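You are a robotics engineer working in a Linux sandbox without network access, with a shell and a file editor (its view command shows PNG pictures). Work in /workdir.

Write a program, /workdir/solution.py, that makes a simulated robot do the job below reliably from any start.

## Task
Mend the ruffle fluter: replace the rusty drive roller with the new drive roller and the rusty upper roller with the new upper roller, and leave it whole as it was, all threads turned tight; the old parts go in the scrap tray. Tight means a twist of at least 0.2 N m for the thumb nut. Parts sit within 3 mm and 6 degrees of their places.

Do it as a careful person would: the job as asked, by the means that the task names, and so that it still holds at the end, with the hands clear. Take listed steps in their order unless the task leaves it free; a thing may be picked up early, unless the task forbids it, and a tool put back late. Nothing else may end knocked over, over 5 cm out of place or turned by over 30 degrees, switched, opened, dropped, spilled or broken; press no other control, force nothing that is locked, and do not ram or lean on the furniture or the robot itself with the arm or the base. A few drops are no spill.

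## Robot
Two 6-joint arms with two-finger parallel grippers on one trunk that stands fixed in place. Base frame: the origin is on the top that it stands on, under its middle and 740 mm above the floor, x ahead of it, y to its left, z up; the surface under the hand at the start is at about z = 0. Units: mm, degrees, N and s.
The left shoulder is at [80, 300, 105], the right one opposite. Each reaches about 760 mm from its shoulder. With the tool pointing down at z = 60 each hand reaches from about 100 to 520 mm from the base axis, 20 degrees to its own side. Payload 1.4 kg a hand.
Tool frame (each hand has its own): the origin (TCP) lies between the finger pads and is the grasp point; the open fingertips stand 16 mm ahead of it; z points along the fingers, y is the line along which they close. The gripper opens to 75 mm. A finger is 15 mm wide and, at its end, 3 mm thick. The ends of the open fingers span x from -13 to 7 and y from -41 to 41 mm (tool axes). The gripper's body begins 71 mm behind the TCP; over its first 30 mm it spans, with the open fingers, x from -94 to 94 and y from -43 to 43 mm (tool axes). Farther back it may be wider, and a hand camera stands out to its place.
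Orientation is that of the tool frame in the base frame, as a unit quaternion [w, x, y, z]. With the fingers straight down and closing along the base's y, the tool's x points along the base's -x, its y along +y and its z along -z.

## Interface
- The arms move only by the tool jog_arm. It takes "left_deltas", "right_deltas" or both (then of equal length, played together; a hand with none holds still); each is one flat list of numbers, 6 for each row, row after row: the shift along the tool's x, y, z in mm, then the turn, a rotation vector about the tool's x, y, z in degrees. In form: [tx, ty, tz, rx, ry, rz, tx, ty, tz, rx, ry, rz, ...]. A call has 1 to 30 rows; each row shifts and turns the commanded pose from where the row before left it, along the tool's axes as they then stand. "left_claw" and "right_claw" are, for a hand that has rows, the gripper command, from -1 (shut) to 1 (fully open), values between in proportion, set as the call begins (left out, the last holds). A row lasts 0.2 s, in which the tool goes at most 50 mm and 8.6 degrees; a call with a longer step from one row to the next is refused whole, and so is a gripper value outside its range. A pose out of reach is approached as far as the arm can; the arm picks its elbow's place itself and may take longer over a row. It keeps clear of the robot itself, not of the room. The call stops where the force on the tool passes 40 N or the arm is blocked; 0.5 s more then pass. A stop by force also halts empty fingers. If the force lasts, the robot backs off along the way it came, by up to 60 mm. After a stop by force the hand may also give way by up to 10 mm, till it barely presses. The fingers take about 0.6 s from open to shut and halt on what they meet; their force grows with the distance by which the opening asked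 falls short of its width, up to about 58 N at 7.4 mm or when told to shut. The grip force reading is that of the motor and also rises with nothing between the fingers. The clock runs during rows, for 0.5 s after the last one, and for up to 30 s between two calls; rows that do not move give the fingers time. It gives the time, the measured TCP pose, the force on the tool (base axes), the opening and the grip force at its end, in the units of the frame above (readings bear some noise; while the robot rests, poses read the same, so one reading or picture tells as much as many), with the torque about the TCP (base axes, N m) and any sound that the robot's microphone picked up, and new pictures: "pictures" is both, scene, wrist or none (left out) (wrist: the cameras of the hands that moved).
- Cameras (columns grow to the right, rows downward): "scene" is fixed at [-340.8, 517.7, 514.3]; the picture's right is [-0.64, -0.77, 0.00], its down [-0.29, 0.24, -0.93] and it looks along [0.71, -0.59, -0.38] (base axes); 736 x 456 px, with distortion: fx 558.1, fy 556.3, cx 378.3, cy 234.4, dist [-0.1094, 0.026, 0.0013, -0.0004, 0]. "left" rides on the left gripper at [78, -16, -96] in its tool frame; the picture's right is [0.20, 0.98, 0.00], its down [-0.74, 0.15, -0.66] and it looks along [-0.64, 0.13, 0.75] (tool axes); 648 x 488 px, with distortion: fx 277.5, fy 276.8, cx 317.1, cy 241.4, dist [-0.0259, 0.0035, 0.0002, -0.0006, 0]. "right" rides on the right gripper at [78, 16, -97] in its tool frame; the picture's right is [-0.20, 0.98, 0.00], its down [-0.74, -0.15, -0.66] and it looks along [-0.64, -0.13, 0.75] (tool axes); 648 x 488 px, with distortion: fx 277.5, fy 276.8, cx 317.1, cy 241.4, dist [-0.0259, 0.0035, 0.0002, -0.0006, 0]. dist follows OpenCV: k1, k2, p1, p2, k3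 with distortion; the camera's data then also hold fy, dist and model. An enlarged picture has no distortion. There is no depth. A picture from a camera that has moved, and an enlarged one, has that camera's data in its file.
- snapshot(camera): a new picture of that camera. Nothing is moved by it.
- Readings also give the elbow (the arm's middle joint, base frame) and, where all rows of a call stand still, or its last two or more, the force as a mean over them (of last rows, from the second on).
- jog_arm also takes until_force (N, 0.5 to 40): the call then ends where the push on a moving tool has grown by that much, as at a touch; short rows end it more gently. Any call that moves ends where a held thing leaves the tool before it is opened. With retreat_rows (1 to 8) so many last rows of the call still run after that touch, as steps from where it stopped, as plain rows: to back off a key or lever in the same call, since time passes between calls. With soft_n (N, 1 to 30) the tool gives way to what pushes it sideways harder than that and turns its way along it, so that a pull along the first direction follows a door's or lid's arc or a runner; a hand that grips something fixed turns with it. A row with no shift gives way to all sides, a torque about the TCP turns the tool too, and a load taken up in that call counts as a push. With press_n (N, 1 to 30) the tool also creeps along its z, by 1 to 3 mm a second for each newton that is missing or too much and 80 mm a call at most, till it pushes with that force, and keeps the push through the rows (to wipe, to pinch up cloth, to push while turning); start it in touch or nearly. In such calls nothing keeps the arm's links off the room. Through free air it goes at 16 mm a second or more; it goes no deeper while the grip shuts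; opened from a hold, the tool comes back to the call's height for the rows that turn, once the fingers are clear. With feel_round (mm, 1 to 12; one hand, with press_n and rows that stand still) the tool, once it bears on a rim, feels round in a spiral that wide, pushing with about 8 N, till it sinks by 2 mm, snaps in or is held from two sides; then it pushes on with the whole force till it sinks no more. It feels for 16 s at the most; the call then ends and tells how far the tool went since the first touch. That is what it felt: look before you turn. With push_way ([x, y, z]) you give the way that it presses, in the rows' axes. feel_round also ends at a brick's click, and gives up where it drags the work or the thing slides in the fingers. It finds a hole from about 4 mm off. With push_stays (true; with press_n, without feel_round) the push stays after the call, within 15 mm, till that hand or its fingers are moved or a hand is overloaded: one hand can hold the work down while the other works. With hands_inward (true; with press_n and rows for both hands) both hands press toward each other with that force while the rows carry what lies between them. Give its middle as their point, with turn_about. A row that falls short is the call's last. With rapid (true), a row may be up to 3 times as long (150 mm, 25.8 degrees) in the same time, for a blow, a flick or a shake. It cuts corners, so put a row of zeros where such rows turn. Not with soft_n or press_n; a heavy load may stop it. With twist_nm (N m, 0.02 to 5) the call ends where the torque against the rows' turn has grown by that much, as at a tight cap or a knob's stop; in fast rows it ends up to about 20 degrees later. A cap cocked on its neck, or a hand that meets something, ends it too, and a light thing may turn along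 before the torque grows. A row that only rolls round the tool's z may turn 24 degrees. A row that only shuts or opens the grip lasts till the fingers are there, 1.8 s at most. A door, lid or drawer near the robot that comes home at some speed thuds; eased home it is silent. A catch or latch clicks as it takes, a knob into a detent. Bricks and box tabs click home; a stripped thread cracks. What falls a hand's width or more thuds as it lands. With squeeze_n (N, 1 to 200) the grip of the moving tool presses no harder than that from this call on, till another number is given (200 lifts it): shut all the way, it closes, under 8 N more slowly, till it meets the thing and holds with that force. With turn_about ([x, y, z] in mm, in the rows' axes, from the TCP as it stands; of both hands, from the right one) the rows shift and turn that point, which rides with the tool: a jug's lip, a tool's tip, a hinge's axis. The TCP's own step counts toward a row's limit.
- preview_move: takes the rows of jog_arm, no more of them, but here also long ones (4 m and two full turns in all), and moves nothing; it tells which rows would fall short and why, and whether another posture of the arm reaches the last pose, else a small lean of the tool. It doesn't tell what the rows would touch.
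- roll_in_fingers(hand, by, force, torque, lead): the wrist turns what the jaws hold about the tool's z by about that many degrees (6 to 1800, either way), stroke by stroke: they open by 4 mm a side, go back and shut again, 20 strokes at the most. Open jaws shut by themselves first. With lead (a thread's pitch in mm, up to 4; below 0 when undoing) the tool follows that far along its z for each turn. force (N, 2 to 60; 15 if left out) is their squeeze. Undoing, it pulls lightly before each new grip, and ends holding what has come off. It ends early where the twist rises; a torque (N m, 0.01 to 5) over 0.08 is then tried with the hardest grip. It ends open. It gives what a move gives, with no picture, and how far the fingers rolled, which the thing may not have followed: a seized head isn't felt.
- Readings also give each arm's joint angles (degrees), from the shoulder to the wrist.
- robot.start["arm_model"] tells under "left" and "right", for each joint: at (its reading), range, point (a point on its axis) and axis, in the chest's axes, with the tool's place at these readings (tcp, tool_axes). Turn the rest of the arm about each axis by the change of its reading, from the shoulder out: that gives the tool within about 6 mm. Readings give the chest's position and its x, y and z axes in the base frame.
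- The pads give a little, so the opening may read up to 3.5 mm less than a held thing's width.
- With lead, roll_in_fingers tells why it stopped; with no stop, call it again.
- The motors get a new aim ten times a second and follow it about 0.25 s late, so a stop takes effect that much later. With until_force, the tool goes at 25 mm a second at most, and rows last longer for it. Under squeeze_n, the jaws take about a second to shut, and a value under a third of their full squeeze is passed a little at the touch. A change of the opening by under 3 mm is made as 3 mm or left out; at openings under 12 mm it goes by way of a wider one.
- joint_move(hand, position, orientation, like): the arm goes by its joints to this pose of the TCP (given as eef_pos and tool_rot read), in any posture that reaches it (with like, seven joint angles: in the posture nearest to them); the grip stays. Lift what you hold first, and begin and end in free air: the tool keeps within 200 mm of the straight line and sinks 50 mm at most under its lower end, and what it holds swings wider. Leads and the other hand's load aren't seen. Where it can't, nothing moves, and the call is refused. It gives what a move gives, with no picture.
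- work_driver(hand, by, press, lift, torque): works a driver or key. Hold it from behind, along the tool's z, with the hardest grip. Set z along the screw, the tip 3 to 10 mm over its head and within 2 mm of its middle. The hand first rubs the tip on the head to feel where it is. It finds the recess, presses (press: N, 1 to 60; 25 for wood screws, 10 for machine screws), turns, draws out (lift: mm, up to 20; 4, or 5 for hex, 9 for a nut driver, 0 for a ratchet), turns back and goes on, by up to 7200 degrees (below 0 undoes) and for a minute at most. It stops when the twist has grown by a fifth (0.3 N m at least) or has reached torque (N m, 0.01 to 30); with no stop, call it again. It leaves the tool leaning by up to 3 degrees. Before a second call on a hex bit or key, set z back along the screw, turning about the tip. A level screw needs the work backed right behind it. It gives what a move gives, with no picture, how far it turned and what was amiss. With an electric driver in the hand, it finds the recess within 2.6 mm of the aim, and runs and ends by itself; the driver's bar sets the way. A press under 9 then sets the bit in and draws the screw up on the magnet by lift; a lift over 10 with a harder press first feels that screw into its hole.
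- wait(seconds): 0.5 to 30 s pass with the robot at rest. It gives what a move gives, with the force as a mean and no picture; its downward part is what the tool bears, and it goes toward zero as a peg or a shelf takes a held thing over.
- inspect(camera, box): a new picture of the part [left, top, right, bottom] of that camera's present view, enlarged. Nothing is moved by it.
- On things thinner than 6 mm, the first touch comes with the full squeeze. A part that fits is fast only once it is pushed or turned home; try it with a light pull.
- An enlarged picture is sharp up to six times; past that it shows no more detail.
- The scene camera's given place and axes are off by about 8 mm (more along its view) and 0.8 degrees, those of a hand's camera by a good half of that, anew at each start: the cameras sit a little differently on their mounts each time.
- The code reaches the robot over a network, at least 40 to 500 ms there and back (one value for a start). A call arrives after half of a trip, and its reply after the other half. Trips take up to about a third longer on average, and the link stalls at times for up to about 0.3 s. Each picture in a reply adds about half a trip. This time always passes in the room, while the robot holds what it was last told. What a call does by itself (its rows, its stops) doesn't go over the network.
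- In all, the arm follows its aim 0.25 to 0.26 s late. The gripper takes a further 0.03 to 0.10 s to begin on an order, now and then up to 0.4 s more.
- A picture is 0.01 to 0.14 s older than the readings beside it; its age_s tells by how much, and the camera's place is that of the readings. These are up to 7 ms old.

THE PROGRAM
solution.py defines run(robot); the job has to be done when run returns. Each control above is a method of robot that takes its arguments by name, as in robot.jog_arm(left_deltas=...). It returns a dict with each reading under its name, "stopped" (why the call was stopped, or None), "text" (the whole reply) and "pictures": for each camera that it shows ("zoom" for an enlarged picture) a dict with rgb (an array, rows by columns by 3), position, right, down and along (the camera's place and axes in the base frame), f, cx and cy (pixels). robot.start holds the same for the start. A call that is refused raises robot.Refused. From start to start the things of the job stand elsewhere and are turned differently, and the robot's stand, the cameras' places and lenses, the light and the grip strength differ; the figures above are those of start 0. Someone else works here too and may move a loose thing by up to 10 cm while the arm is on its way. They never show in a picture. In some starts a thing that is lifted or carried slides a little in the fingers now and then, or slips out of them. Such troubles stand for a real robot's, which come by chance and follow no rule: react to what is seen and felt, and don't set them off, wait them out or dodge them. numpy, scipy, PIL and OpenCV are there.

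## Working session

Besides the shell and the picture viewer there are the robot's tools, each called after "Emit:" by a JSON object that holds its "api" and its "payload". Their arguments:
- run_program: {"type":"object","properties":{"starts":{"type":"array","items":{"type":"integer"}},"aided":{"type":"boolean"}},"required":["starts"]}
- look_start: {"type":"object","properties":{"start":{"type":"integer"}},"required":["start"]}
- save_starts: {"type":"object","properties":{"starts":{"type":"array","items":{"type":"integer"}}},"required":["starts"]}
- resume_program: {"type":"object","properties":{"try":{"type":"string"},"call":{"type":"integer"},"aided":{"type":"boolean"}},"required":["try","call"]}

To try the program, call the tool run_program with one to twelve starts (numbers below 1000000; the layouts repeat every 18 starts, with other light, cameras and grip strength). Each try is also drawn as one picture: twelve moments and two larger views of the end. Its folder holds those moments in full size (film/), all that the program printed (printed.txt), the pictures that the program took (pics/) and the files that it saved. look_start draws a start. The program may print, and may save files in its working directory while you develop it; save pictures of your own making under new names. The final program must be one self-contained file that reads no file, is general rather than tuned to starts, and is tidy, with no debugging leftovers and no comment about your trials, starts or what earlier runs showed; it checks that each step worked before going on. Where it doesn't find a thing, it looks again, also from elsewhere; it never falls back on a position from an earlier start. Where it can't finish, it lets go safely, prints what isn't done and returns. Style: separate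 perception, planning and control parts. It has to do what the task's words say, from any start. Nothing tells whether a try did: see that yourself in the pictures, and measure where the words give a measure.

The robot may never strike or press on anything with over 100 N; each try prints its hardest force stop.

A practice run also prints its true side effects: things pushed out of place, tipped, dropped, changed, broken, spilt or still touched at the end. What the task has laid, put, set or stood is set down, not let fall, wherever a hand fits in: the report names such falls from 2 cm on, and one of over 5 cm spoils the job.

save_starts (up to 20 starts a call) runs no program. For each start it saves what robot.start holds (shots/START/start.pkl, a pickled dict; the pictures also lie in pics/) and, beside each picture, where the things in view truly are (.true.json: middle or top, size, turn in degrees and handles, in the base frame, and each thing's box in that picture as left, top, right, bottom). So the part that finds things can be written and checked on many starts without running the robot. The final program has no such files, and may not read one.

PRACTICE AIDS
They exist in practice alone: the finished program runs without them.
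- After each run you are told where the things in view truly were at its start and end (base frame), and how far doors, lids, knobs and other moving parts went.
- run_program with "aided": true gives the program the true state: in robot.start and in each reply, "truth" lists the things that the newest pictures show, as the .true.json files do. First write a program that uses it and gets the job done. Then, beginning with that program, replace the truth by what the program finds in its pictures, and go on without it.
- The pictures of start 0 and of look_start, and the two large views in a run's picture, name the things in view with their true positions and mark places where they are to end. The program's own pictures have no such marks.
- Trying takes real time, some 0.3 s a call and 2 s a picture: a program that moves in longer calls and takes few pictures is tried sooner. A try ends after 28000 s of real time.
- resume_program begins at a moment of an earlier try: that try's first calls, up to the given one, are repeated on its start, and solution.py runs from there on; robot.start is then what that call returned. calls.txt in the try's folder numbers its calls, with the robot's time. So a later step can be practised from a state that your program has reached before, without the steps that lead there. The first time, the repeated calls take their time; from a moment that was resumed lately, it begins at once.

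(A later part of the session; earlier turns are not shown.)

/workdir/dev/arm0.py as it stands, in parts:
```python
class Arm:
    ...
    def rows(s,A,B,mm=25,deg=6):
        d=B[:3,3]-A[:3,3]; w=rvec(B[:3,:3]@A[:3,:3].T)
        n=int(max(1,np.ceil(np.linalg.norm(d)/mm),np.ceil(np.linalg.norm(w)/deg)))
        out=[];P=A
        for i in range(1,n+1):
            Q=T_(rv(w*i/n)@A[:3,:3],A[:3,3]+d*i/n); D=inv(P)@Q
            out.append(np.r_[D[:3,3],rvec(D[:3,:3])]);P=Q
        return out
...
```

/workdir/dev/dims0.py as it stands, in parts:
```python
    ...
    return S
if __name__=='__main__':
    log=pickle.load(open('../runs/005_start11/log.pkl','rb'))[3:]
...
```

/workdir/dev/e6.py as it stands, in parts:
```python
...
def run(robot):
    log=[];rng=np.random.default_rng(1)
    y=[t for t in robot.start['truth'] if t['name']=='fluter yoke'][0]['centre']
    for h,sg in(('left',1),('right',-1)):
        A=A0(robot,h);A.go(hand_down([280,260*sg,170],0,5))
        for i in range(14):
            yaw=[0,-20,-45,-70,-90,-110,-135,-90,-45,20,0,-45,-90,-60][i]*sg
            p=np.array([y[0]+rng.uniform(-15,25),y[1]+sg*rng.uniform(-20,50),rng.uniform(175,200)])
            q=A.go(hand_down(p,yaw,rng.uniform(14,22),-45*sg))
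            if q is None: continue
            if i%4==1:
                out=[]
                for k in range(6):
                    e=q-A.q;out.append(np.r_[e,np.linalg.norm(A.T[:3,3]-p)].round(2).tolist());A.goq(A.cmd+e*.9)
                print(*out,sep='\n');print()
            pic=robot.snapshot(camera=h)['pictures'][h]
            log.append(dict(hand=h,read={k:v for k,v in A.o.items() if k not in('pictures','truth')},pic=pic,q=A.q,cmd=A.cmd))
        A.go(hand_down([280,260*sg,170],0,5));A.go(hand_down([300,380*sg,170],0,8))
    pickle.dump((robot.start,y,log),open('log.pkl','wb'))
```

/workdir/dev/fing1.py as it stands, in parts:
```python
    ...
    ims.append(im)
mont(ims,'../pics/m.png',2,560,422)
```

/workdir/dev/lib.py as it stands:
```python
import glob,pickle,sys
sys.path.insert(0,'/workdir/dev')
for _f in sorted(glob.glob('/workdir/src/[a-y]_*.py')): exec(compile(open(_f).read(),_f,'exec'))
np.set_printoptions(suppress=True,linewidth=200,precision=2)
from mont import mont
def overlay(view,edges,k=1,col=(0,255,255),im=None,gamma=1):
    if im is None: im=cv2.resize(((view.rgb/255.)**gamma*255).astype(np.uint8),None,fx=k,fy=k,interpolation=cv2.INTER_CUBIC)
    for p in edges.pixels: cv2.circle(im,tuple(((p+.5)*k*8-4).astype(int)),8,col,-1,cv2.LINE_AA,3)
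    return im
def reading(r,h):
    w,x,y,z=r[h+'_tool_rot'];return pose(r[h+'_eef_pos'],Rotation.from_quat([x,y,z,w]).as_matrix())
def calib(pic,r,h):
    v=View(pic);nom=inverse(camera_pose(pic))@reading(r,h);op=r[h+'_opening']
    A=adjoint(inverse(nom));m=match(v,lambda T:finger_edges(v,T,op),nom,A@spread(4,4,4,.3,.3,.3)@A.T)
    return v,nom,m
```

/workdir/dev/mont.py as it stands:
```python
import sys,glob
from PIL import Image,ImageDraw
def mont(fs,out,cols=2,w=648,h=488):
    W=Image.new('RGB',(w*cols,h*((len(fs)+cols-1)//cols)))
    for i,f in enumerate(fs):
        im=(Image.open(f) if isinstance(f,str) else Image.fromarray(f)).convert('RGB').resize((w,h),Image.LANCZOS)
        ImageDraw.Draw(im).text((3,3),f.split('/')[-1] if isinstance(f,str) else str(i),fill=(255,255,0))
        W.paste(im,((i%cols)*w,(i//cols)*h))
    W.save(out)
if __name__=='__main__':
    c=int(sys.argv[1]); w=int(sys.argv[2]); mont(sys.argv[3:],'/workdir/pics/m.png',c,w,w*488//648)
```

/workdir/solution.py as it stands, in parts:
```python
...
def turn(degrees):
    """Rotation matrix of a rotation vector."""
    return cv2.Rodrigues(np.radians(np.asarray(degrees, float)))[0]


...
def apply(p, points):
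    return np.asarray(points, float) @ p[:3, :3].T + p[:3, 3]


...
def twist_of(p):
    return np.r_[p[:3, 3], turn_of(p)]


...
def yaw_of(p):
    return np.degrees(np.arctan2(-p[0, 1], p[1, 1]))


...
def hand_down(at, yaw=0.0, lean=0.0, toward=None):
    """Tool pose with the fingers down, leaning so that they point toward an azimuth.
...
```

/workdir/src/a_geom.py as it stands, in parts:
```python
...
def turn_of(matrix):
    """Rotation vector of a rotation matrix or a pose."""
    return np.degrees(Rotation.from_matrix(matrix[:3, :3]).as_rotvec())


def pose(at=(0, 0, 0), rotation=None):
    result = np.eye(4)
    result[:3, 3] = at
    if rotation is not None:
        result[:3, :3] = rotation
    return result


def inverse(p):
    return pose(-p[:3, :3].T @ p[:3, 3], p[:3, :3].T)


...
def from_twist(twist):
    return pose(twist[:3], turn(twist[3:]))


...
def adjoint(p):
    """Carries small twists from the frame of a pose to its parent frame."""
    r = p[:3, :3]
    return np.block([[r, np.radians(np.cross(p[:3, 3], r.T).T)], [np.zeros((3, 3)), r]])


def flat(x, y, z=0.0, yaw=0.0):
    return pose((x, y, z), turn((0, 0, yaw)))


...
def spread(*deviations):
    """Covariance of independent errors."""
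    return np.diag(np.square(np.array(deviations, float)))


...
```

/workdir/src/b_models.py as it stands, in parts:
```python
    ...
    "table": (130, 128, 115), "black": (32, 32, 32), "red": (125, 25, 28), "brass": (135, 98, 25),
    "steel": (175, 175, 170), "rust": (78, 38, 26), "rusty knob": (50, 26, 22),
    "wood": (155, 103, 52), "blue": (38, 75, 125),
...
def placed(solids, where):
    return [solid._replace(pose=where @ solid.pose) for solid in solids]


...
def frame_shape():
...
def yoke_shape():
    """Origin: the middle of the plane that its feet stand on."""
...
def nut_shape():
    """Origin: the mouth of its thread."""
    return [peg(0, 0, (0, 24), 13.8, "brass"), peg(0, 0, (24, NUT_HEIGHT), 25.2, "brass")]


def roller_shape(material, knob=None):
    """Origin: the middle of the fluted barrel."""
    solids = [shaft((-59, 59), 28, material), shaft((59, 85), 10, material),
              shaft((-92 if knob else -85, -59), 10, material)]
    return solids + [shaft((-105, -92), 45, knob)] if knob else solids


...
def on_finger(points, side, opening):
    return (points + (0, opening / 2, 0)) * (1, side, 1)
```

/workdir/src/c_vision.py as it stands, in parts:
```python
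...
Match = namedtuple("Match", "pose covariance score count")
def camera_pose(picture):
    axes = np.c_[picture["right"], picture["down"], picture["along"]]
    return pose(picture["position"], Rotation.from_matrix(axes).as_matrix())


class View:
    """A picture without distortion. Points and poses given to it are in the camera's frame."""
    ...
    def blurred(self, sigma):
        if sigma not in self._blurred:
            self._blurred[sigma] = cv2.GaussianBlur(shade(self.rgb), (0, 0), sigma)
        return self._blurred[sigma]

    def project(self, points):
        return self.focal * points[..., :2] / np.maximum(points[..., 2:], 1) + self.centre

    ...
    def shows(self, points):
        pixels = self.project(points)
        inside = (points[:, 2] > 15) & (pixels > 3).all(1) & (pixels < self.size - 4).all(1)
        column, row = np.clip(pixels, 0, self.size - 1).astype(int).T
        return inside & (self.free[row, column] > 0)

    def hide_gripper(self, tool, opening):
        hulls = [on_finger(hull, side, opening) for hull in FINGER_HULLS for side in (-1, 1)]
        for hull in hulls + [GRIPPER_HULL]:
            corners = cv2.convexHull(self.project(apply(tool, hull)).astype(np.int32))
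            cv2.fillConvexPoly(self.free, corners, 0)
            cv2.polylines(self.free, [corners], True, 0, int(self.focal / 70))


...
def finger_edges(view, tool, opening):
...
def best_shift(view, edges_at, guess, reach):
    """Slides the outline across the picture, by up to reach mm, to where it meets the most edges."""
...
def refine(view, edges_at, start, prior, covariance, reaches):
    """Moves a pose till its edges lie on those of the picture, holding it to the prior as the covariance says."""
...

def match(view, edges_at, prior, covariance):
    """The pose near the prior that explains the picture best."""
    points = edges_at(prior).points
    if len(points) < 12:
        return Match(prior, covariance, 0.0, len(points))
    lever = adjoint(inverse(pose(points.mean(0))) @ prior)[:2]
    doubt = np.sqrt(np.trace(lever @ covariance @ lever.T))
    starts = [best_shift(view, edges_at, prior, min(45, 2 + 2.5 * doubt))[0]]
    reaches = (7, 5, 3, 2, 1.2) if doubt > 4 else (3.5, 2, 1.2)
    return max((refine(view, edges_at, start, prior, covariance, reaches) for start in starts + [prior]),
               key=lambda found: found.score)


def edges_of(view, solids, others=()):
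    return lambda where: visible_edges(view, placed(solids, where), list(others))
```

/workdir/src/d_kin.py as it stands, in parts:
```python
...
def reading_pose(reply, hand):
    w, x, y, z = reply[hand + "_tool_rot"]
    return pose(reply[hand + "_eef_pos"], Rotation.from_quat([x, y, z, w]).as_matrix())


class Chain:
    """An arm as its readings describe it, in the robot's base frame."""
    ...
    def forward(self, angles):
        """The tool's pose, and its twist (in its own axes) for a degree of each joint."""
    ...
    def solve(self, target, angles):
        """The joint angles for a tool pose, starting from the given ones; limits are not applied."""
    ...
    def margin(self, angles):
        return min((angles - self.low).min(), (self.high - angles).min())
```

```bash
cd /workdir/dev; cat > t2.py <<'E'
from lib import *
def whole():
    S=frame_shape()+placed(yoke_shape(),flat(0,0,89))+placed(roller_shape('rust','rusty knob'),flat(0,0,52))+placed(roller_shape('rust'),flat(0,0,80))
    for x,y in STUDS.values(): S+=placed(nut_shape(),flat(x,y,95))
    return S
if __name__=='__main__':
  data=[]
  for run in('008_start1','008_start5'):
    st,y,log=pickle.load(open(f'../runs/{run}/log.pkl','rb'));W=flat(y[0],y[1]);S=whole()
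    for h in('left','right'):
        v,nom,m=calib(st['pictures'][h],st,h);ch=Chain(st,h);rows=[]
        for l in log:
            if l['hand']!=h: continue
            v=View(l['pic']);v.hide_gripper(m.pose,75);C=camera_pose(l['pic']);Tr=C@nom;q=ch.solve(Tr,l['q'])
            A=adjoint(inverse(W)@Tr);f=match(v,edges_of(v,S),inverse(C)@W,A@spread(10,10,10,3,3,3)@A.T)
            Tt=W@inverse(f.pose)@m.pose;qt=ch.solve(Tt,q)
            rows.append((q,Tt,Tr,l['cmd'],f.score))
            if run[-1]=='1' or h=='left':print(h[0],f'{f.score:.2f}',q.round(0),'dq',(qt-q).round(1),'dp',(Tt-Tr)[:3,3].round(1),turn_of(Tt@inverse(Tr)).round(1),(l['cmd']-q).round(1))
        data.append((ch,rows))
  pickle.dump([(c.__dict__,r) for c,r in data],open('errs.pkl','wb'))
E
time python3 t2.py
```

```text
l 0.78 [45. 14. 77. 68. 90. 45.] dq [ 1.4 -1.9  2.2 -2.3  1.4  3.3] dp [-4.4 -6.1  3.3] [-1.5 -1.5  2.2] [ 0.3  0.7 -0.5 -0.8  0.4  0.2]
l 0.79 [52. 31. 48. 84. 92. 31.] dq [ 1.4 -2.3  3.7 -3.4  1.3  3.2] dp [-5.6 -7.6  1.1] [-1.6 -1.5  2. ] [ 0.  -0.3 -0.1  0.1  0.3  0.2]
l 0.83 [ 55.  26.  60.  78.  93. -15.] dq [ 1.6 -1.5  2.2 -2.3  1.5  3.5] dp [-7.  -6.4  1.2] [-1.3 -1.4  2.2] [ 0.  -1.3  1.2 -0.8  0.4 -0.4]
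l 0.78 [ 59.  29.  55.  80.  93. -30.] dq [ 1.6 -1.2  2.1 -2.4  1.5  3.6] dp [-7.2 -6.7  0.2] [-1.4 -1.2  2.3] [ 0.3  0.9 -0.8  0.3  0.7 -0.7]
l 0.80 [ 60.  26.  61.  72.  96. -52.] dq [ 1.5 -1.7  2.6 -2.7  1.6  3.3] dp [-7.3 -4.6  1.5] [-1.7 -1.3  2.1] [ 0.2  0.3 -0.6  0.5 -0.   0.3]
l 0.71 [ 57.  23.  66.  76.  94. -79.] dq [ 2.  -1.1  1.6 -2.1  1.9  3.7] dp [-7.7 -6.2  2.4] [-1.2 -1.7  2.1] [-0.2 -1.1  0.7  0.3 -0.4 -0.3]
l 0.71 [ 57.  23.  63.  80.  93. -34.] dq [ 2.  -1.1  1.6 -2.1  1.7  3.7] dp [-7.9 -7.9  0.7] [-1.2 -1.5  2. ] [-0.3 -0.1 -0.2  0.1 -0.5  0.2]
l 0.74 [51. 23. 62. 74. 93.  5.] dq [ 1.8 -1.8  2.4 -2.5  1.7  3.3] dp [-7.6 -7.6  1.9] [-1.3 -1.5  1.8] [-0.2  0.4 -0.4 -0.3 -0.4  0.3]
l 0.81 [49. 22. 64. 79. 91. 69.] dq [ 1.8 -2.   2.7 -2.8  1.3  3.5] dp [-5.8 -8.2  2.3] [-1.5 -1.7  1.9] [-0.  -1.2  0.8 -1.   0.2 -0.2]
l 0.79 [46. 24. 61. 79. 91. 46.] dq [ 1.6 -2.3  3.1 -3.   1.4  3.3] dp [-5.5 -7.4  2.2] [-1.4 -1.8  2. ] [-0.4  0.8 -1.   0.6 -0.5 -0.6]
l 0.79 [51. 30. 50. 79. 92.  7.] dq [ 1.4 -2.2  3.5 -3.2  1.4  3.1] dp [-6.  -6.8  1.6] [-1.6 -1.4  2. ] [ 0.1  0.5  0.1 -0.4  0.4 -0.5]
l 0.73 [ 57.  20.  68.  74.  94. -33.] dq [ 1.8 -0.9  1.4 -1.9  1.7  3.7] dp [-7.1 -6.6  0.9] [-1.3 -1.3  2.3] [ 0.3 -0.8  0.3 -0.5  0.6 -0.5]
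l 0.81 [54. 27. 57. 81. 92. -6.] dq [ 1.9 -1.7  2.4 -2.6  1.8  3.6] dp [-7.7 -7.7  1.2] [-1.2 -1.8  2.1] [ 0.1 -0.4  0.5 -0.1 -0.4 -0.1]
r 0.81 [32.  9. 79. 75. 87. 32.] dq [ 0.8  2.  -2.5  3.   3.6  0.6] dp [ 1.5 -5.7 -2.4] [-4.2  0.4 -0.8] [ 0.3  0.2 -0.2 -0.2 -0.5  0.2]
r 0.83 [45. 13. 75. 72. 90. 25.] dq [ 0.9  1.8 -2.1  2.9  3.9  0.6] dp [ 1.4 -5.5 -3.3] [-4.3 -0.7 -0.9] [-0.1  0.3 -0.2  0.1  0.1  0.1]
r 0.80 [43. 14. 76. 71. 90. -2.] dq [ 0.5  1.9 -2.3  3.1  3.  -0.1] dp [ 1.6 -6.4 -1.8] [-4.  -0.  -0.3] [-0.2  0.2  0.1 -0.3 -0.4 -0.2]
r 0.75 [ 40.   8.  84.  71.  89. -29.] dq [ 0.6  1.3 -1.3  2.4  3.3  0.1] dp [ 0.7 -7.2 -1. ] [-4.  -0.3 -0.3] [-0.3 -1.2  0.8 -0.5 -0.3 -0.2]
r 0.85 [ 46.  15.  72.  78.  90. -43.] dq [-0.1  1.3 -1.6  2.6  2.8 -0.5] dp [ 3.4 -9.4  0.2] [-3.7 -0.4 -0.3] [ 0.2  0.3 -0.3  0.5  0.7 -0.6]
r 0.79 [ 45.  -1.  92.  68.  90. -65.] dq [-0.3  1.3 -1.   2.2  2.5 -0.7] dp [ 3.4 -9.6 -2. ] [-3.6 -0.1 -0.5] [-0.3 -0.3  0.  -0.1  0.6 -0.2]
r 0.70 [ 52.   7.  83.  74.  91. -83.] dq [-0.4  1.1 -0.8  2.1  2.6 -0.7] dp [  5.  -10.3  -1.5] [-3.5 -0.6 -0.5] [-0.   0.4 -0.2  0.2  0.7 -0.7]
r 0.86 [ 50.  19.  66.  80.  91. -41.] dq [ 0.3  1.1 -1.2  2.4  2.9 -0.5] dp [ 2.2 -8.1 -0.6] [-3.7 -0.8  0. ] [-0.5  0.3  0.1  0.1  0.   0.2]
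r 0.74 [45. 17. 70. 79. 90. -1.] dq [ 0.6  1.5 -1.8  2.6  3.3 -0.2] dp [ 1.7 -7.  -1.3] [-4.  -0.6  0. ] [-0.3 -1.2  0.8 -0.8 -0.3  0.4]
r 0.79 [40. 10. 82. 70. 89. 61.] dq [ 0.9  2.4 -2.8  3.3  3.7  0.5] dp [ 2.3 -4.2 -4.8] [-4.4 -0.1 -0.6] [-0.2 -0.3 -0.1 -0.2 -0.4 -0.3]
r 0.85 [37.  3. 89. 69. 88. 38.] dq [ 1.   2.  -2.2  2.8  3.6  0.5] dp [ 1.4 -4.8 -3.4] [-4.3  0.1 -0.6] [-0.  -0.6  0.1 -0.3 -0.4 -0.4]
r 0.84 [42. 12. 75. 74. 88. -2.] dq [ 0.2  1.9 -2.3  3.   2.9 -0.1] dp [ 2.6 -7.5 -1.8] [-3.8  0.1 -0.6] [ 0.3  0.7 -0.7  0.5  0.8 -0.3]
r 0.85 [ 48.  14.  74.  76.  90. -42.] dq [ 0.   1.1 -1.3  2.4  3.  -0.4] dp [ 3.  -9.4 -0.1] [-3.7 -0.7 -0.3] [ 0.1  0.1  0.2  0.2  0.5 -0.5]
r 0.73 [ 44.  21.  67.  78.  90. -15.] dq [ 0.4  1.7 -2.1  2.9  3.3 -0. ] dp [ 2.  -7.7 -0.6] [-4.  -0.5 -0.3] [ 0.1  0.2  0.2 -0.4 -0.2  0. ]
l 0.74 [52.  8. 85. 67. 92. 51.] dq [ 3.2 -1.7  1.6 -3.   3.7  2.8] dp [ -5.4 -10.9   3.8] [-1.2 -3.8  0.8] [ 0.1  0.1  0.2 -1.1  0.6  0.3]
l 0.76 [58. 22. 61. 80. 94. 37.] dq [ 3.  -1.7  2.3 -3.6  3.2  2.6] dp [ -7.5 -13.    2.2] [-1.7 -3.6  0.4] [ 0.2 -0.4 -0.3  0.1  0.5 -0.1]
l 0.82 [61. 32. 47. 83. 95. 16.] dq [ 2.9 -3.7  6.  -6.1  3.3  2.1] dp [ -8.9 -11.4   2.3] [-2.4 -4.   0.3] [ 0.1  1.  -1.1  0.7  0.3 -0.5]
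l 0.52 [61. 19. 70. 75. 95. -9.] dq [ 1.9 -0.6 -0.8 -0.4  1.2  2.1] dp [-7.3 -8.2  7.7] [-1.5 -1.4  0.5] [ 0.2 -0.9  0.6 -0.6  0.1 -0.3]
l 0.78 [ 66.  22.  65.  77.  95. -24.] dq [ 3.1 -2.5  3.3 -4.2  3.4  2.6] dp [-10.   -9.6   4.3] [-2.5 -3.7  0.5] [ 0.2  1.2 -1.3  0.8  0.4 -0.3]
l 0.74 [ 66.  20.  70.  70.  98. -46.] dq [ 2.9 -1.6  2.3 -3.7  3.2  2.4] dp [ -9.8 -11.    4.6] [-2.3 -3.2  0.5] [ 0.1 -0.8  0.3 -0.4  0.2 -0.4]
l 0.70 [ 63.  16.  74.  74.  95. -72.] dq [ 3.4 -0.5  0.5 -2.6  3.2  3. ] dp [-10.  -14.2   5.4] [-1.7 -3.2  0.3] [-0.1 -0.3 -0.   0.9 -0.4 -0.3]
l 0.68 [ 63.  16.  72.  77.  95. -28.] dq [ 3.4 -0.6  0.8 -2.8  3.1  3. ] dp [ -8.9 -14.7   2.5] [-1.8 -3.3  0.4] [-0.2  0.2 -0.7  0.6 -0.4  0.3]
l 0.75 [57. 16. 72. 72. 95. 11.] dq [ 3.4 -1.4  1.7 -3.3  3.5  2.6] dp [ -8.5 -13.5   3. ] [-1.5 -3.6  0.3] [-0.3 -0.5 -0.2 -0.5 -0.2  0.6]
l 0.76 [56. 15. 74. 77. 92. 75.] dq [ 3.4 -1.3  1.1 -2.7  3.3  3. ] dp [ -7.6 -12.9   3.6] [-1.3 -3.6  0.4] [-0.1 -0.7  0.4 -0.6  0.  -0.4]
l 0.77 [51. 15. 72. 77. 92. 51.] dq [ 3.3 -2.1  2.2 -3.5  3.5  2.8] dp [ -6.9 -12.    3.4] [-1.3 -4.1  0.4] [-0.1  0.6 -0.2 -0.2 -0.2 -0.2]
l 0.75 [57. 21. 64. 75. 94. 12.] dq [ 2.9 -1.8  2.4 -3.7  3.4  2.5] dp [ -7.  -12.1   3. ] [-1.6 -3.7  0.6] [ 0.3  1.  -1.2  0.1  0.6 -0.4]
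l 0.60 [ 64.  14.  75.  73.  96. -26.] dq [ 2.2 -0.9 -0.9 -0.2  1.7  2.4] dp [-8.6 -6.7 10.2] [-1.7 -1.6  0.7] [ 0.2 -0.8  0.4 -0.3  0.5 -0.2]
l 0.47 [60. 20. 68. 78. 93. -1.] dq [ 2.3  1.4 -3.7  1.3  1.4  2.9] dp [ -7.6 -12.8   7.9] [-0.7 -1.1  0.9] [-0.3  0.2 -0.2  0.  -0.4 -0.2]
real	0m21.463s
user	0m21.585s
sys	0m0.264s
```

```bash
cd /workdir/dev; cat > t3.py <<'E'
from lib import *
from scipy.optimize import least_squares
for d,rows in pickle.load(open('errs.pkl','rb')):
    ch=Chain.__new__(Chain);ch.__dict__=d;rows=[r for r in rows if r[4]>.65]
    for name,use in(('q',range(6)),('q+base',range(9)),('q+base+tool',range(12)),('+baserot',range(15)),('q+base+tool+play',list(range(12))+list(range(15,21)))):
        use=list(use)
        def res(y,pr=True):
            x=np.zeros(21);x[use]=y;o=[]
            for q,Tt,Tr,cmd,_ in rows:
                T=from_twist(np.r_[x[6:9],x[12:15]])@ch.forward(q+x[:6]+x[15:21]*np.clip((cmd-q)/.4,-1,1))[0]@pose(x[9:12]);e=np.r_[(Tt-T)[:3,3],turn_of(Tt@inverse(T))];o.append(e*[1,1,1,4,4,4] if pr else e)
            return np.concatenate(o+[y*.05]) if pr else np.array(o)
        r=least_squares(res,np.zeros(len(use)));print(name,res(r.x,False).std(0).round(2),r.x.round(1))
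    print()
E
python3 t3.py; cat > t4.py <<'E'
from t2 import *
st,y,log=pickle.load(open(f'../runs/008_start5/log.pkl','rb'));W=flat(y[0],y[1]);S=whole();h='left';ims=[]
v,nom,m=calib(st['pictures'][h],st,h)
for l in [log[i] for i in(3,4,13)]:
    v=View(l['pic']);v.hide_gripper(m.pose,75);C=camera_pose(l['pic']);Tr=C@nom
    A=adjoint(inverse(W)@Tr);f=match(v,edges_of(v,S),inverse(C)@W,A@spread(10,10,10,3,3,3)@A.T)
    v.rgb=v.rgb.copy();v.rgb[v.free==0,2]=120
    ims.append(overlay(v,edges_of(v,S)(f.pose),1))
mont(ims,'../pics/m.png',3,648,488)
E
python3 t4.py
```

```text
q [0.79 1.17 1.09 0.24 0.12 0.14] [ 1.7 -1.6  2.3 -2.5  1.5  3.4]
q+base [0.59 0.76 0.7  0.22 0.12 0.14] [ -0.3   0.2  -0.7  -1.4   0.9   1.6 -14.5  -3.   -2. ]
q+base+tool [0.66 0.64 0.54 0.22 0.13 0.14] [ -1.    0.6  -0.8  -1.8   0.7   1.  -17.8  -4.8  -3.4   0.4  -0.7  -4.1]
+baserot [0.66 0.61 0.23 0.14 0.12 0.14] [ 0.7  1.2 -0.1 -1.9 -0.5  1.8 -0.6 -2.4 -5.5  0.4  0.2 -4.2 -0.1 -1.8  1.2]
q+base+tool+play [0.55 0.44 0.53 0.21 0.09 0.1 ] [ -0.8   0.9  -0.5  -2.4   0.7   1.1 -18.5  -2.5  -0.1   0.4  -0.7  -3.8  -0.2  -0.   -0.    0.   -0.1  -0. ]

q [0.8  1.87 0.91 0.26 0.19 0.2 ] [ 0.4  1.6 -1.7  2.7  3.2 -0. ]
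q+base [0.76 1.06 0.62 0.26 0.19 0.2 ] [ 2.1 -0.6 -1.1  4.4  3.6  1.6 15.8  1.4 -8.8]
q+base+tool [0.55 0.61 0.5  0.26 0.18 0.2 ] [ 0.9  0.2  0.9  1.4  3.3  0.4  7.7  1.7  3.1  1.5  1.8 -1.5]
+baserot [0.55 0.66 0.49 0.2  0.17 0.2 ] [ 0.3 -1.5  1.1  1.1  3.4  0.7  0.8 -3.2  0.6  1.4  1.6 -1.1 -1.2  1.4  0.8]
q+base+tool+play [0.42 0.39 0.52 0.17 0.15 0.15] [ 0.7  0.1  0.6  1.8  3.2  0.2  7.9  3.1  2.   2.   2.2 -1.  -0.3 -0.1 -0.1 -0.1 -0.2 -0. ]

q [1.   1.93 1.31 0.24 0.26 0.13] [ 3.1 -1.5  1.9 -3.4  3.3  2.6]
q+base [0.62 1.52 0.83 0.24 0.22 0.14] [  0.9   0.2  -2.1  -1.4   2.5   0.5 -15.3  -2.3  -7.2]
q+base+tool [0.73 1.44 0.66 0.25 0.22 0.14] [  0.4   0.3  -2.2  -1.4   2.3   0.  -15.7  -5.6 -14.9  -0.   -0.6  -7.9]
+baserot [0.72 1.4  0.59 0.25 0.22 0.13] [  2.6  -0.5  -1.8  -1.7   1.9   0.5  -1.4  -3.7 -18.5  -0.1  -0.1  -7.9   0.9  -0.2   2. ]
q+base+tool+play [0.55 1.12 0.73 0.24 0.17 0.14] [  1.2   0.8  -1.9  -2.1   2.6   0.8 -13.3  -0.3  -8.9   0.5  -0.3  -6.   -0.2  -0.1  -0.   -0.    0.1   0. ]

q [0.85 1.   0.72 0.14 0.14 0.19] [-0.7  0.1  0.   1.6 -1.5 -0.1]
q+base [0.7  0.79 0.63 0.15 0.14 0.19] [ 0.4  0.8 -2.8  3.8 -1.2  0.9  4.  -4.1 -9.2]
q+base+tool [0.59 0.61 0.5  0.14 0.14 0.19] [-0.8  1.  -1.2  1.9 -1.5 -0.2 -1.2 -2.3 -4.3  0.4  1.7 -3.3]
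+baserot [0.58 0.66 0.37 0.11 0.13 0.19] [-1.1  1.2 -0.8  1.8 -2.1  0.   1.2 -4.4 -5.4  0.4  1.4 -3.2 -0.2 -0.7  0.3]
q+base+tool+play [0.4  0.34 0.47 0.13 0.13 0.16] [-0.9  0.9 -2.4  3.2 -1.5 -0.3 -1.  -1.2 -7.7 -0.3  1.5 -1.  -0.2 -0.   0.   0.  -0.1 -0. ]
```

View /workdir/pics/m.png

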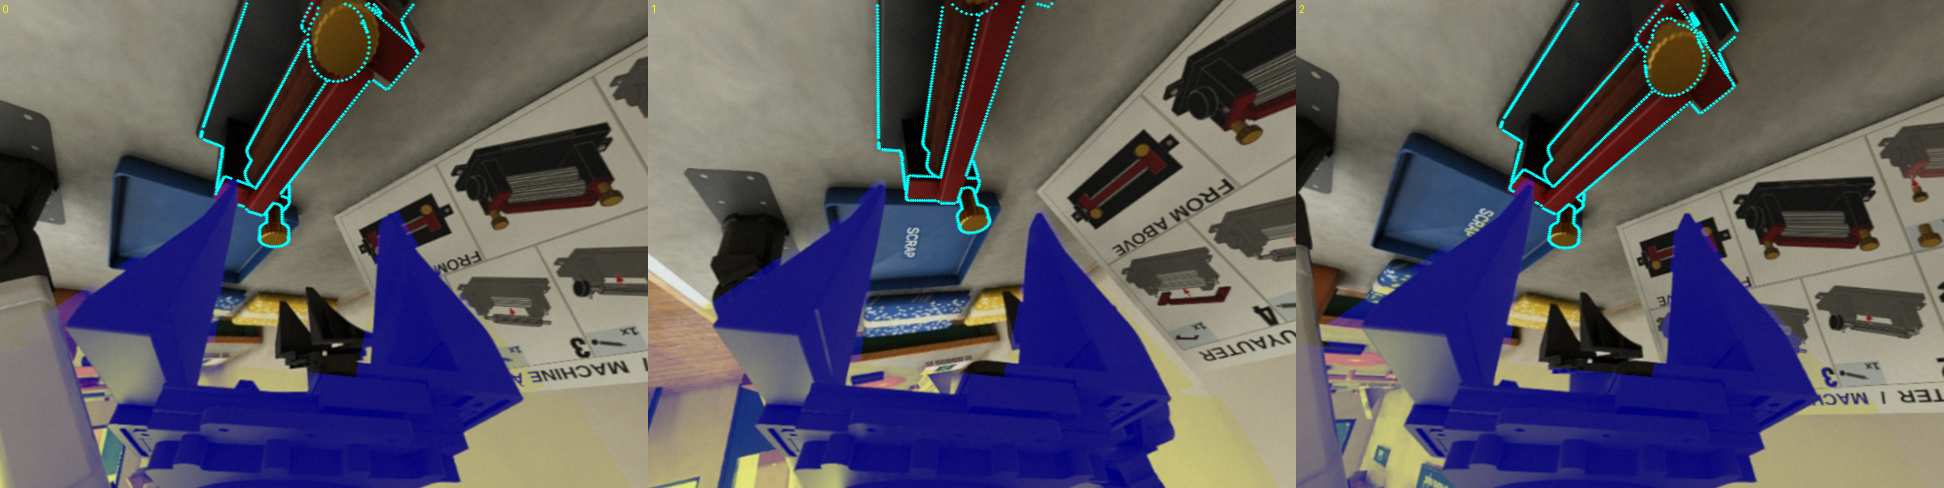

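```bash
cd /workdir/src; cat >> d_kin.py <<'E'

class Belief:
    """Where a tool truly is on the bench, given its readings: a Kalman filter fed by pictures.

    The state holds an offset and a play for each joint, a shift of the arm's foot with its turn about z,
    and a shift of the tool.
    """

    def __init__(self, chain, bench):
        self.chain, self.base = chain, inverse(bench)
        self.state = np.zeros(19)
        self.covariance = spread(*[1.8] * 6, *[0.15] * 6, 20, 20, 8, 5, 2, 2, 2)
        self.slack = np.zeros(6)

    def _parts(self, state):
        offsets = state[:6] + state[6:12] * self.slack
        return flat(*state[12:16]) @ self.base, offsets, pose(state[16:])

    @property
    def robot_frame(self):
        return self._parts(self.state)[0]

    def tool(self, angles, state=None):
        foot, offsets, tip = self._parts(self.state if state is None else state)
        return foot @ self.chain.forward(angles + offsets)[0] @ tip

    def angles(self, target, near):
        foot, offsets, tip = self._parts(self.state)
        return self.chain.solve(inverse(foot) @ target @ inverse(tip), near + offsets) - offsets

    def sensitivity(self, angles):
        back = inverse(self.tool(angles))
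        return np.array([twist_of(back @ self.tool(angles, self.state + 0.01 * step)) / 0.01
                         for step in np.eye(len(self.state))]).T

    def moved(self, change):
        self.slack = np.clip(self.slack + change / 0.3, -1, 1)
        travel = np.abs(change)
        self.loosen(np.sqrt(0.07 ** 2 * np.minimum(travel, 1) + 0.025 ** 2 * travel))

    def loosen(self, degrees):
        self.covariance[:6, :6] += spread(*degrees * np.ones(6))

    def learn(self, lever, expected, innovation, remaining):
        """Takes in a fit that moved a pose by innovation and cut its covariance from expected to remaining."""
        gain = self.covariance @ lever.T @ np.linalg.inv(expected)
        self.state = self.state + gain @ innovation
        self.covariance = self.covariance - gain @ (expected - remaining) @ gain.T

E
python3 - <<'E'
import re
p='/workdir/src/c_vision.py';s=open(p).read()
a=s.index('def match(view');b=s.index('def edges_of')
s=s[:a]+'''def match(view, edges_at, prior, covariance):
    """The pose near the prior that explains the picture best; a doubtful prior is tried from several starts."""
    points = edges_at(prior).points
    if len(points) < 12:
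        return Match(prior, covariance, 0.0, len(points))
    lever = adjoint(inverse(pose(points.mean(0))) @ prior)[:2]
    doubt = np.sqrt(np.trace(lever @ covariance @ lever.T))
    reaches = (7, 5, 3, 2, 1.2) if doubt > 4 else (3.5, 2, 1.2)
    best = refine(view, edges_at, prior, prior, covariance, reaches)
    draws = np.random.default_rng(0).multivariate_normal(np.zeros(6), covariance, 6 if doubt > 4 else 2)
    for draw in [np.zeros(6), *draws]:
        if best.score > 0.88:
            break
        start = best_shift(view, edges_at, prior @ from_twist(draw), min(45, 2 + 3 * doubt))[0]
        found = refine(view, edges_at, start, prior, covariance, reaches)
        if found.score > best.score + 0.02:
            best = found
    return best


'''+s[b:]+'''
Patch = namedtuple("Patch", "x y yaw length width")


def colour_mask(view, material):
    """The pixels whose hue, with the colour cast taken out, is nearest to the material's."""
    shades = view.blurred(1)
    plain = (np.linalg.norm(shades[..., 1:], axis=2) < 0.6) & (shades[..., 0] > 4.2) & (view.free > 0)
    cast_by_light = np.median(shades[plain], axis=0)[1:] - SHADES[0, 1:] if plain.sum() > 500 else 0
    distances = np.linalg.norm(shades[..., None, 1:] - cast_by_light - SHADES[:, 1:], axis=3)
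    names = [name for name in MATERIALS if name.startswith(material)]
    return np.isin(distances.argmin(2), [MATERIALS.index(name) for name in names]) & (view.free > 0)


def patches(view, camera, material, height, least_area):
    """Patches of a material, as if they lay level at that height; the largest come first."""
    cell, count = 2.0, 500
    corner = camera[:2, 3] - cell * count / 2
    grid = np.stack([*np.meshgrid(*(corner[:, None] + cell * np.arange(count))), np.full((count, count), height)], -1)
    points = apply(inverse(camera), grid.reshape(-1, 3))
    shown = view.shows(points)
    column, row = view.project(points[shown]).round().astype(int).T
    level = np.zeros(count * count, np.uint8)
    level[shown] = colour_mask(view, material)[row, column]
    level = cv2.morphologyEx(level.reshape(count, count), cv2.MORPH_OPEN, np.ones((3, 3), np.uint8))
    level = cv2.morphologyEx(level, cv2.MORPH_CLOSE, np.ones((5, 5), np.uint8))
    found = []
    contours = cv2.findContours(level, cv2.RETR_EXTERNAL, cv2.CHAIN_APPROX_SIMPLE)[0]
    for contour in sorted(contours, key=cv2.contourArea, reverse=True):
        if cv2.contourArea(contour) * cell ** 2 >= least_area:
            middle, (width, length), yaw = cv2.minAreaRect(contour)
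            if width > length:
                width, length, yaw = length, width, yaw + 90
            found.append(Patch(*(corner + cell * np.array(middle)), (yaw + 90) % 180 - 90, length * cell, width * cell))
    return found

'''
open(p,'w').write(s)
E
cat > e_arm.py <<'E'

# ================================================================ control: one arm and its camera

class Trouble(Exception):
    """A step did not work."""


FRICTION_LAG = np.array([0.3, 0.65, 0.55, 0.5, 0.4, 0.4])
FULL_OPENING = 75.0


class Arm:
    def __init__(self, robot, hand):
        self.robot, self.hand = robot, hand
        self.side = 1 if hand == "left" else -1
        self.chain = Chain(robot.start, hand)
        self.belief = Belief(self.chain, np.eye(4))
        self.angles = self.chain.rest.copy()
        self.note(robot.start)
        self.command = self.angles.copy()
        self.given_mount = inverse(camera_pose(robot.start["pictures"][hand])) @ reading_pose(robot.start, hand)
        self.mount = self.given_mount

    # ---- readings

    def note(self, reply):
        self.opening = reply[self.hand + "_opening"]
        self.force = np.array(reply[self.hand + "_contact_force"])
        self._read(reading_pose(reply, self.hand))
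        return reply

    def _read(self, tool):
        angles = self.chain.solve(tool, self.angles)
        self.belief.moved(angles - self.angles)
        self.angles = angles

    @property
    def tool(self):
        return self.belief.tool(self.angles)

    @property
    def camera(self):
        return self.tool @ inverse(self.mount)

    def angles_for(self, target):
        return self.belief.angles(target, self.angles)

    def bearing(self, point):
        """The azimuth of a point as seen from the arm's foot."""
        way = np.asarray(point)[:2] - apply(self.belief.robot_frame, self.chain.points[0])[:2]
        return np.degrees(np.arctan2(way[1], way[0]))

    def leaned(self, target, margin=3.0):
        """The target, leaning outward no more than the wrist needs to reach it."""
        bearing = np.radians(self.bearing(target[:3, 3]))
        for lean in range(45):
            rotation = turn(lean * np.array([np.sin(bearing), -np.cos(bearing), 0]))
            candidate = pose(target[:3, 3], rotation @ target[:3, :3])
            if self.chain.margin(self.angles_for(candidate)) >= margin:
                return candidate
        raise Trouble("a place is out of reach")

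    # ---- pictures

    def look(self, points=None):
        """A picture from the wrist, enlarged to the given bench points where there are any."""
        if points is None:
            picture = self.robot.snapshot(camera=self.hand)["pictures"][self.hand]
        else:
            picture = self.robot.inspect(camera=self.hand, box=self._box_round(points))["pictures"]["zoom"]
        self._read(camera_pose(picture) @ self.given_mount)
        view = View(picture)
        view.hide_gripper(self.mount, self.opening)
        return view

    def _box_round(self, points):
        wide = View(self.robot.start["pictures"][self.hand])
        pixels = np.clip(wide.project(apply(inverse(self.camera), points)), 0, wide.size)
        size = wide.size * np.clip((np.ptp(pixels, axis=0) / wide.size).max() * 1.1, 1 / 6, 1)
        corner = np.clip((pixels.min(0) + pixels.max(0) - size) / 2, 0, wide.size - size)
        return [int(value) for value in (*corner, *(corner + size))]

    def calibrate(self):
        """Finds how the camera sits on its mount from the outline of the fingers."""
        tips = [on_finger(FINGER_OUTLINE, side, self.opening + 30) for side in (-1, 1)]
        view = self.look(apply(self.tool, np.vstack(tips + [[(20, 0, 30)]])))
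        view.free[:] = 1
        lever = adjoint(inverse(self.given_mount))
        found = match(view, lambda tool: finger_edges(view, tool, self.opening), self.given_mount,
                      lever @ spread(3.5, 3.5, 5, 0.3, 0.3, 0.3) @ lever.T)
        if found.score > 0.6:
            self.mount = found.pose
        return found.score > 0.6

    def locate(self, view, solids, where, looseness, others=(), least=0.55):
        """Fits a thing near a bench pose. Returns its pose, or None; a good fit also corrects the belief."""
        prior = inverse(self.camera) @ where
        lever = -adjoint(inverse(where) @ self.tool) @ self.belief.sensitivity(self.angles)
        expected = lever @ self.belief.covariance @ lever.T + looseness
        found = match(view, edges_of(view, solids, placed(others, inverse(self.camera))), prior, expected)
        if found.score < least:
            return None
        self.belief.learn(lever, expected, twist_of(inverse(prior) @ found.pose), found.covariance)
        return self.camera @ found.pose

    # ---- motion

    def jog(self, rows, **options):
        options[self.hand + "_deltas"] = [float(value) for row in rows for value in row]
        return self.note(self.robot.jog_arm(**options))

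    def follow(self, path, **options):
        """Commands the joints through a path. Returns the reply of the last call."""
        tools = [self.chain.forward(angles)[0] for angles in [self.command, *path]]
        rows = [twist_of(inverse(a) @ b) for a, b in zip(tools, tools[1:])]
        for first in range(0, len(rows), 30):
            reply = self.jog(rows[first:first + 30], **options)
            if reply["stopped"]:
                self.command = self.angles.copy()
                return reply
        self.command = self.angles + np.clip(path[-1] - self.angles, -1.6 * FRICTION_LAG, 1.6 * FRICTION_LAG)
        return reply

    def _lead(self, change):
        """How far the command has to run ahead of each joint to drag it through this change."""
        share = np.clip((np.abs(change) - 0.08) / 0.3, 0, 1)
        return share * FRICTION_LAG * np.sign(change) + (1 - share) * (self.command - self.angles)

    def _limited(self, angles):
        return np.clip(angles, self.chain.low + 0.6, self.chain.high - 0.6)

    def move(self, target, straight=True, stride=20.0, **options):
        """Takes the tool to a bench pose, along a line or by even joint motion, so many mm in a row."""
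        start, goal = self.tool, self.angles_for(target)
        twist = twist_of(inverse(start) @ target)
        count = int(np.ceil(max(np.linalg.norm(twist[:3]) / stride, np.linalg.norm(twist[3:]) / 6, 1)))
        shares = np.arange(1, count + 1) / count
        if straight:
            path = [self.angles_for(start @ from_twist(twist * share)) for share in shares]
        else:
            path = [self.angles + (goal - self.angles) * share for share in shares]
        lead = self._lead(goal - self.angles)
        return self.follow([self._limited(angles + lead) for angles in path], **options)

    def error(self, target):
        """Shift (bench axes) and turn that are left to a target."""
        return target[:3, 3] - self.tool[:3, 3], np.linalg.norm(turn_of(inverse(self.tool) @ target))

    def settle(self, target, within=1.0, tries=6):
        """Works the tool through the joints' friction onto a target."""
        for _ in range(tries):
            shift, twist = self.error(target)
            if np.linalg.norm(shift * (1, 1, 0.5)) < within and twist < 0.7 * max(within, 1):
                return True
            change = self.angles_for(target) - self.angles
            if np.abs(change).max() > 2:
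                self.move(target)
            else:
                self.follow([self._limited(self.command + 0.9 * change)])
        return False

    def grip(self, opening, **options):
        options[self.hand + "_claw"] = float(np.clip(2 * opening / FULL_OPENING - 1, -1, 1))
        return self.jog([np.zeros(6)], **options)

E
cat > ../dev/debug.py <<'E'

# ---- development hooks
import pickle as _pk, os as _os, time as _time
_LOG=open('log.txt','w')
np.set_printoptions(suppress=True,linewidth=200,precision=2)
class Spy:
    def __init__(s,robot): s._r=robot;s.start=robot.start;s.Refused=robot.Refused;s.n=0;s.last=robot.start
    def __getattr__(s,name):
        f=getattr(s._r,name)
        def call(**kw):
            o=f(**kw);s.n+=1
            if name not in('snapshot','inspect'):
                s.last=o;h='left' if 'left_deltas' in kw or kw.get('hand')=='left' else 'right'
                extra=[l for l in o['text'].split('\n') if not l.startswith(('left_','right_','chest','time_s')) and 'joints allow' not in l]
                k={a:(b if 'deltas' not in a else (len(b)//6,np.reshape(b,(-1,6)).sum(0).round(1).tolist())) for a,b in kw.items()}
                log(f"  #{s.n} t{o.get('time_s')} {name} {k} -> p{o.get(h+'_eef_pos')} F{o.get(h+'_contact_force')} M{o.get(h+'_ft_torque')} op{o.get(h+'_opening')} g{o.get(h+'_gripper_force')} {o['stopped'] or ''} {' | '.join(extra)}")
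            else: s.pic=next(iter(o['pictures'].values()))
            return o
        return call
def log(*a): print(*a,file=_LOG,flush=True)
_match=match;_edges_of=edges_of;_N=[0]
def edges_of(view,solids,others=()):
    f=_edges_of(view,solids,others);f.args=([tuple(s) for s in solids],[tuple(s) for s in others]);return f
def match(view,edges_at,prior,cov):
    t=_time.time();m=_match(view,edges_at,prior,cov);_N[0]+=1;_os.makedirs('fits',exist_ok=True)
    log(f'  fit{_N[0]} score {m.score:.2f} n{m.count} f{view.focal:.0f} d{twist_of(inverse(prior)@m.pose).round(1)} sd{np.sqrt(np.diag(m.covariance)).round(1)} {_time.time()-t:.1f}s')
    im=((view.rgb/255.)**.7*255).astype(np.uint8)
    for p in edges_at(m.pose).pixels: cv2.circle(im,tuple((p*8).astype(int)),8,(0,255,255),-1,cv2.LINE_AA,3)
    cv2.imwrite(f'fits/{_N[0]:03d}.jpg',im[...,::-1])
    if hasattr(edges_at,'args'):
        _pk.dump(dict(png=cv2.imencode('.png',view.rgb)[1],free=cv2.imencode('.png',view.free)[1],f=view.focal,c=view.centre,args=edges_at.args,prior=prior,cov=cov,found=tuple(m)),open(f'fits/{_N[0]:03d}.pkl','wb'))
    return m
E
cd ../dev; cat > e7.py <<'E'
def whole(skip=()):
    S=frame_shape()+placed(yoke_shape(),flat(0,0,89))+placed(roller_shape('rust','rusty knob'),flat(0,0,52))+placed(roller_shape('rust'),flat(0,0,80))
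    for k,(x,y) in STUDS.items():
        if k not in skip: S+=placed(nut_shape(),flat(x,y,95))
    return S
FIX=spread(*[.05]*6)
def survey(A):
    s=A.side
    A.move(A.leaned(hand_down([280,230*s,170],0)),False);log('cal',A.calibrate(),twist_of(inverse(A.given_mount)@A.mount))
    A.move(A.leaned(hand_down([290,20*s,200],0,15,-45*s)),False)
    v=A.look();P=patches(v,A.camera,'red',105,800);log(P)
    p=P[0];A.belief=Belief(A.chain,flat(p.x,p.y,0,p.yaw));log(A.locate(v,whole(),np.eye(4),FIX))
    for yaw in(-10,-70):
        A.move(A.leaned(hand_down([10,30*s,190],yaw*s)),False);A.locate(A.look(),whole(),np.eye(4),FIX)
def run(robot):
    robot=Spy(robot);A=Arm(robot,'left');survey(A)
    x,y=STUDS['left'];yaw=A.bearing([x,y])
    A.grip(44)
    T=A.leaned(hand_down([x,y,152],yaw),1);A.move(T,False);A.settle(T);A.locate(A.look(),whole(),np.eye(4),FIX)
    T=A.leaned(hand_down([x,y,131],yaw),1);A.move(T,stride=8);A.settle(T);A.locate(A.look(),whole(),np.eye(4),FIX);A.settle(T)
    log('tool',A.tool,A.angles);A.look([[x,y,100],[x+20,y+20,140],[x-20,y-20,140]])
    for i in range(5):
        A.note(robot.roll_in_fingers(hand='left',by=-720,lead=-1.0,force=25,torque=1.0));A.command=A.angles.copy()
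        log('tool',A.tool[:3,3],A.tool[:3,2],yaw_of(A.tool),A.angles);A.look([[x,y,95],[x+20,y+20,140],[x-20,y-20,140]])
        log([t for t in robot.last.get('truth',[]) if t['name']=='thumb nut'])
        if A.opening<27:break
E
cat > mk.sh <<'E'
#!/bin/bash
cd /workdir; cat src/[a-e]_*.py dev/debug.py dev/$1 > solution.py
E
chmod +x mk.sh; ./mk.sh e7.py
```

```text
(no output)
```

Emit:
{"api": "run_program", "payload": {"starts": [6], "aided": true}}

```text
start 6: the program ran to its end; ended at 91 s after 33 calls; force stops 0; side effects: fluter yoke is still touched; fluter nut1 is still touched; picture: runs/009_start6/film.png
truly, at the start (base frame, mm): new drive roller middle [290.0, 249.0, 35.0], turned -167.0 degrees; new upper roller middle [366.0, 277.0, 35.0], turned -167.0 degrees; fluter yoke middle [310.0, 0.0, 101.0], turned -90.0 degrees; thumb nut middle [289.0, 74.0, 112.0], turned -90.0 degrees; thumb nut middle [331.0, -74.0, 112.0], turned -90.0 degrees; rusty drive roller middle [310.0, -10.0, 52.0], turned 179.0 degrees; rusty upper roller middle [310.0, 0.0, 80.0], turned -177.0 degrees; scrap tray top [310.0, -290.0, 4.0], turned -90.0 degrees; roller cradle middle [326.0, 268.0, 19.0], turned -77.0 degrees; scrap tray middle [310.0, -290.0, 15.0], turned -90.0 degrees; leaflet middle [559.0, 47.0, 133.0], turned -95.0 degrees; fabric remnant middle [345.0, 610.0, 15.0], turned -88.0 degrees; fabric remnant middle [345.0, -610.0, 15.0], turned -93.0 degrees; fabric remnant middle [625.0, 610.0, 15.0], turned -91.0 degrees; fabric remnant middle [625.0, -610.0, 15.0], turned -87.0 degrees
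truly, at the end (base frame, mm): new drive roller middle [290.0, 249.0, 35.0], turned -167.0 degrees; new upper roller middle [366.0, 277.0, 35.0], turned -167.0 degrees; fluter yoke middle [309.0, 0.0, 101.0], turned -90.0 degrees; thumb nut middle [289.0, 74.0, 112.0], turned 8.0 degrees; rusty drive roller middle [310.0, -10.0, 52.0], turned 179.0 degrees; rusty upper roller middle [310.0, 0.0, 80.0], turned -177.0 degrees; scrap tray top [310.0, -290.0, 4.0], turned -90.0 degrees; scrap tray middle [310.0, -290.0, 15.0], turned -90.0 degrees; roller cradle middle [326.0, 268.0, 19.0], turned -77.0 degrees; leaflet middle [559.0, 47.0, 133.0], turned -95.0 degrees; fabric remnant middle [345.0, -610.0, 15.0], turned -93.0 degrees; fabric remnant middle [625.0, -610.0, 15.0], turned -87.0 degrees
```

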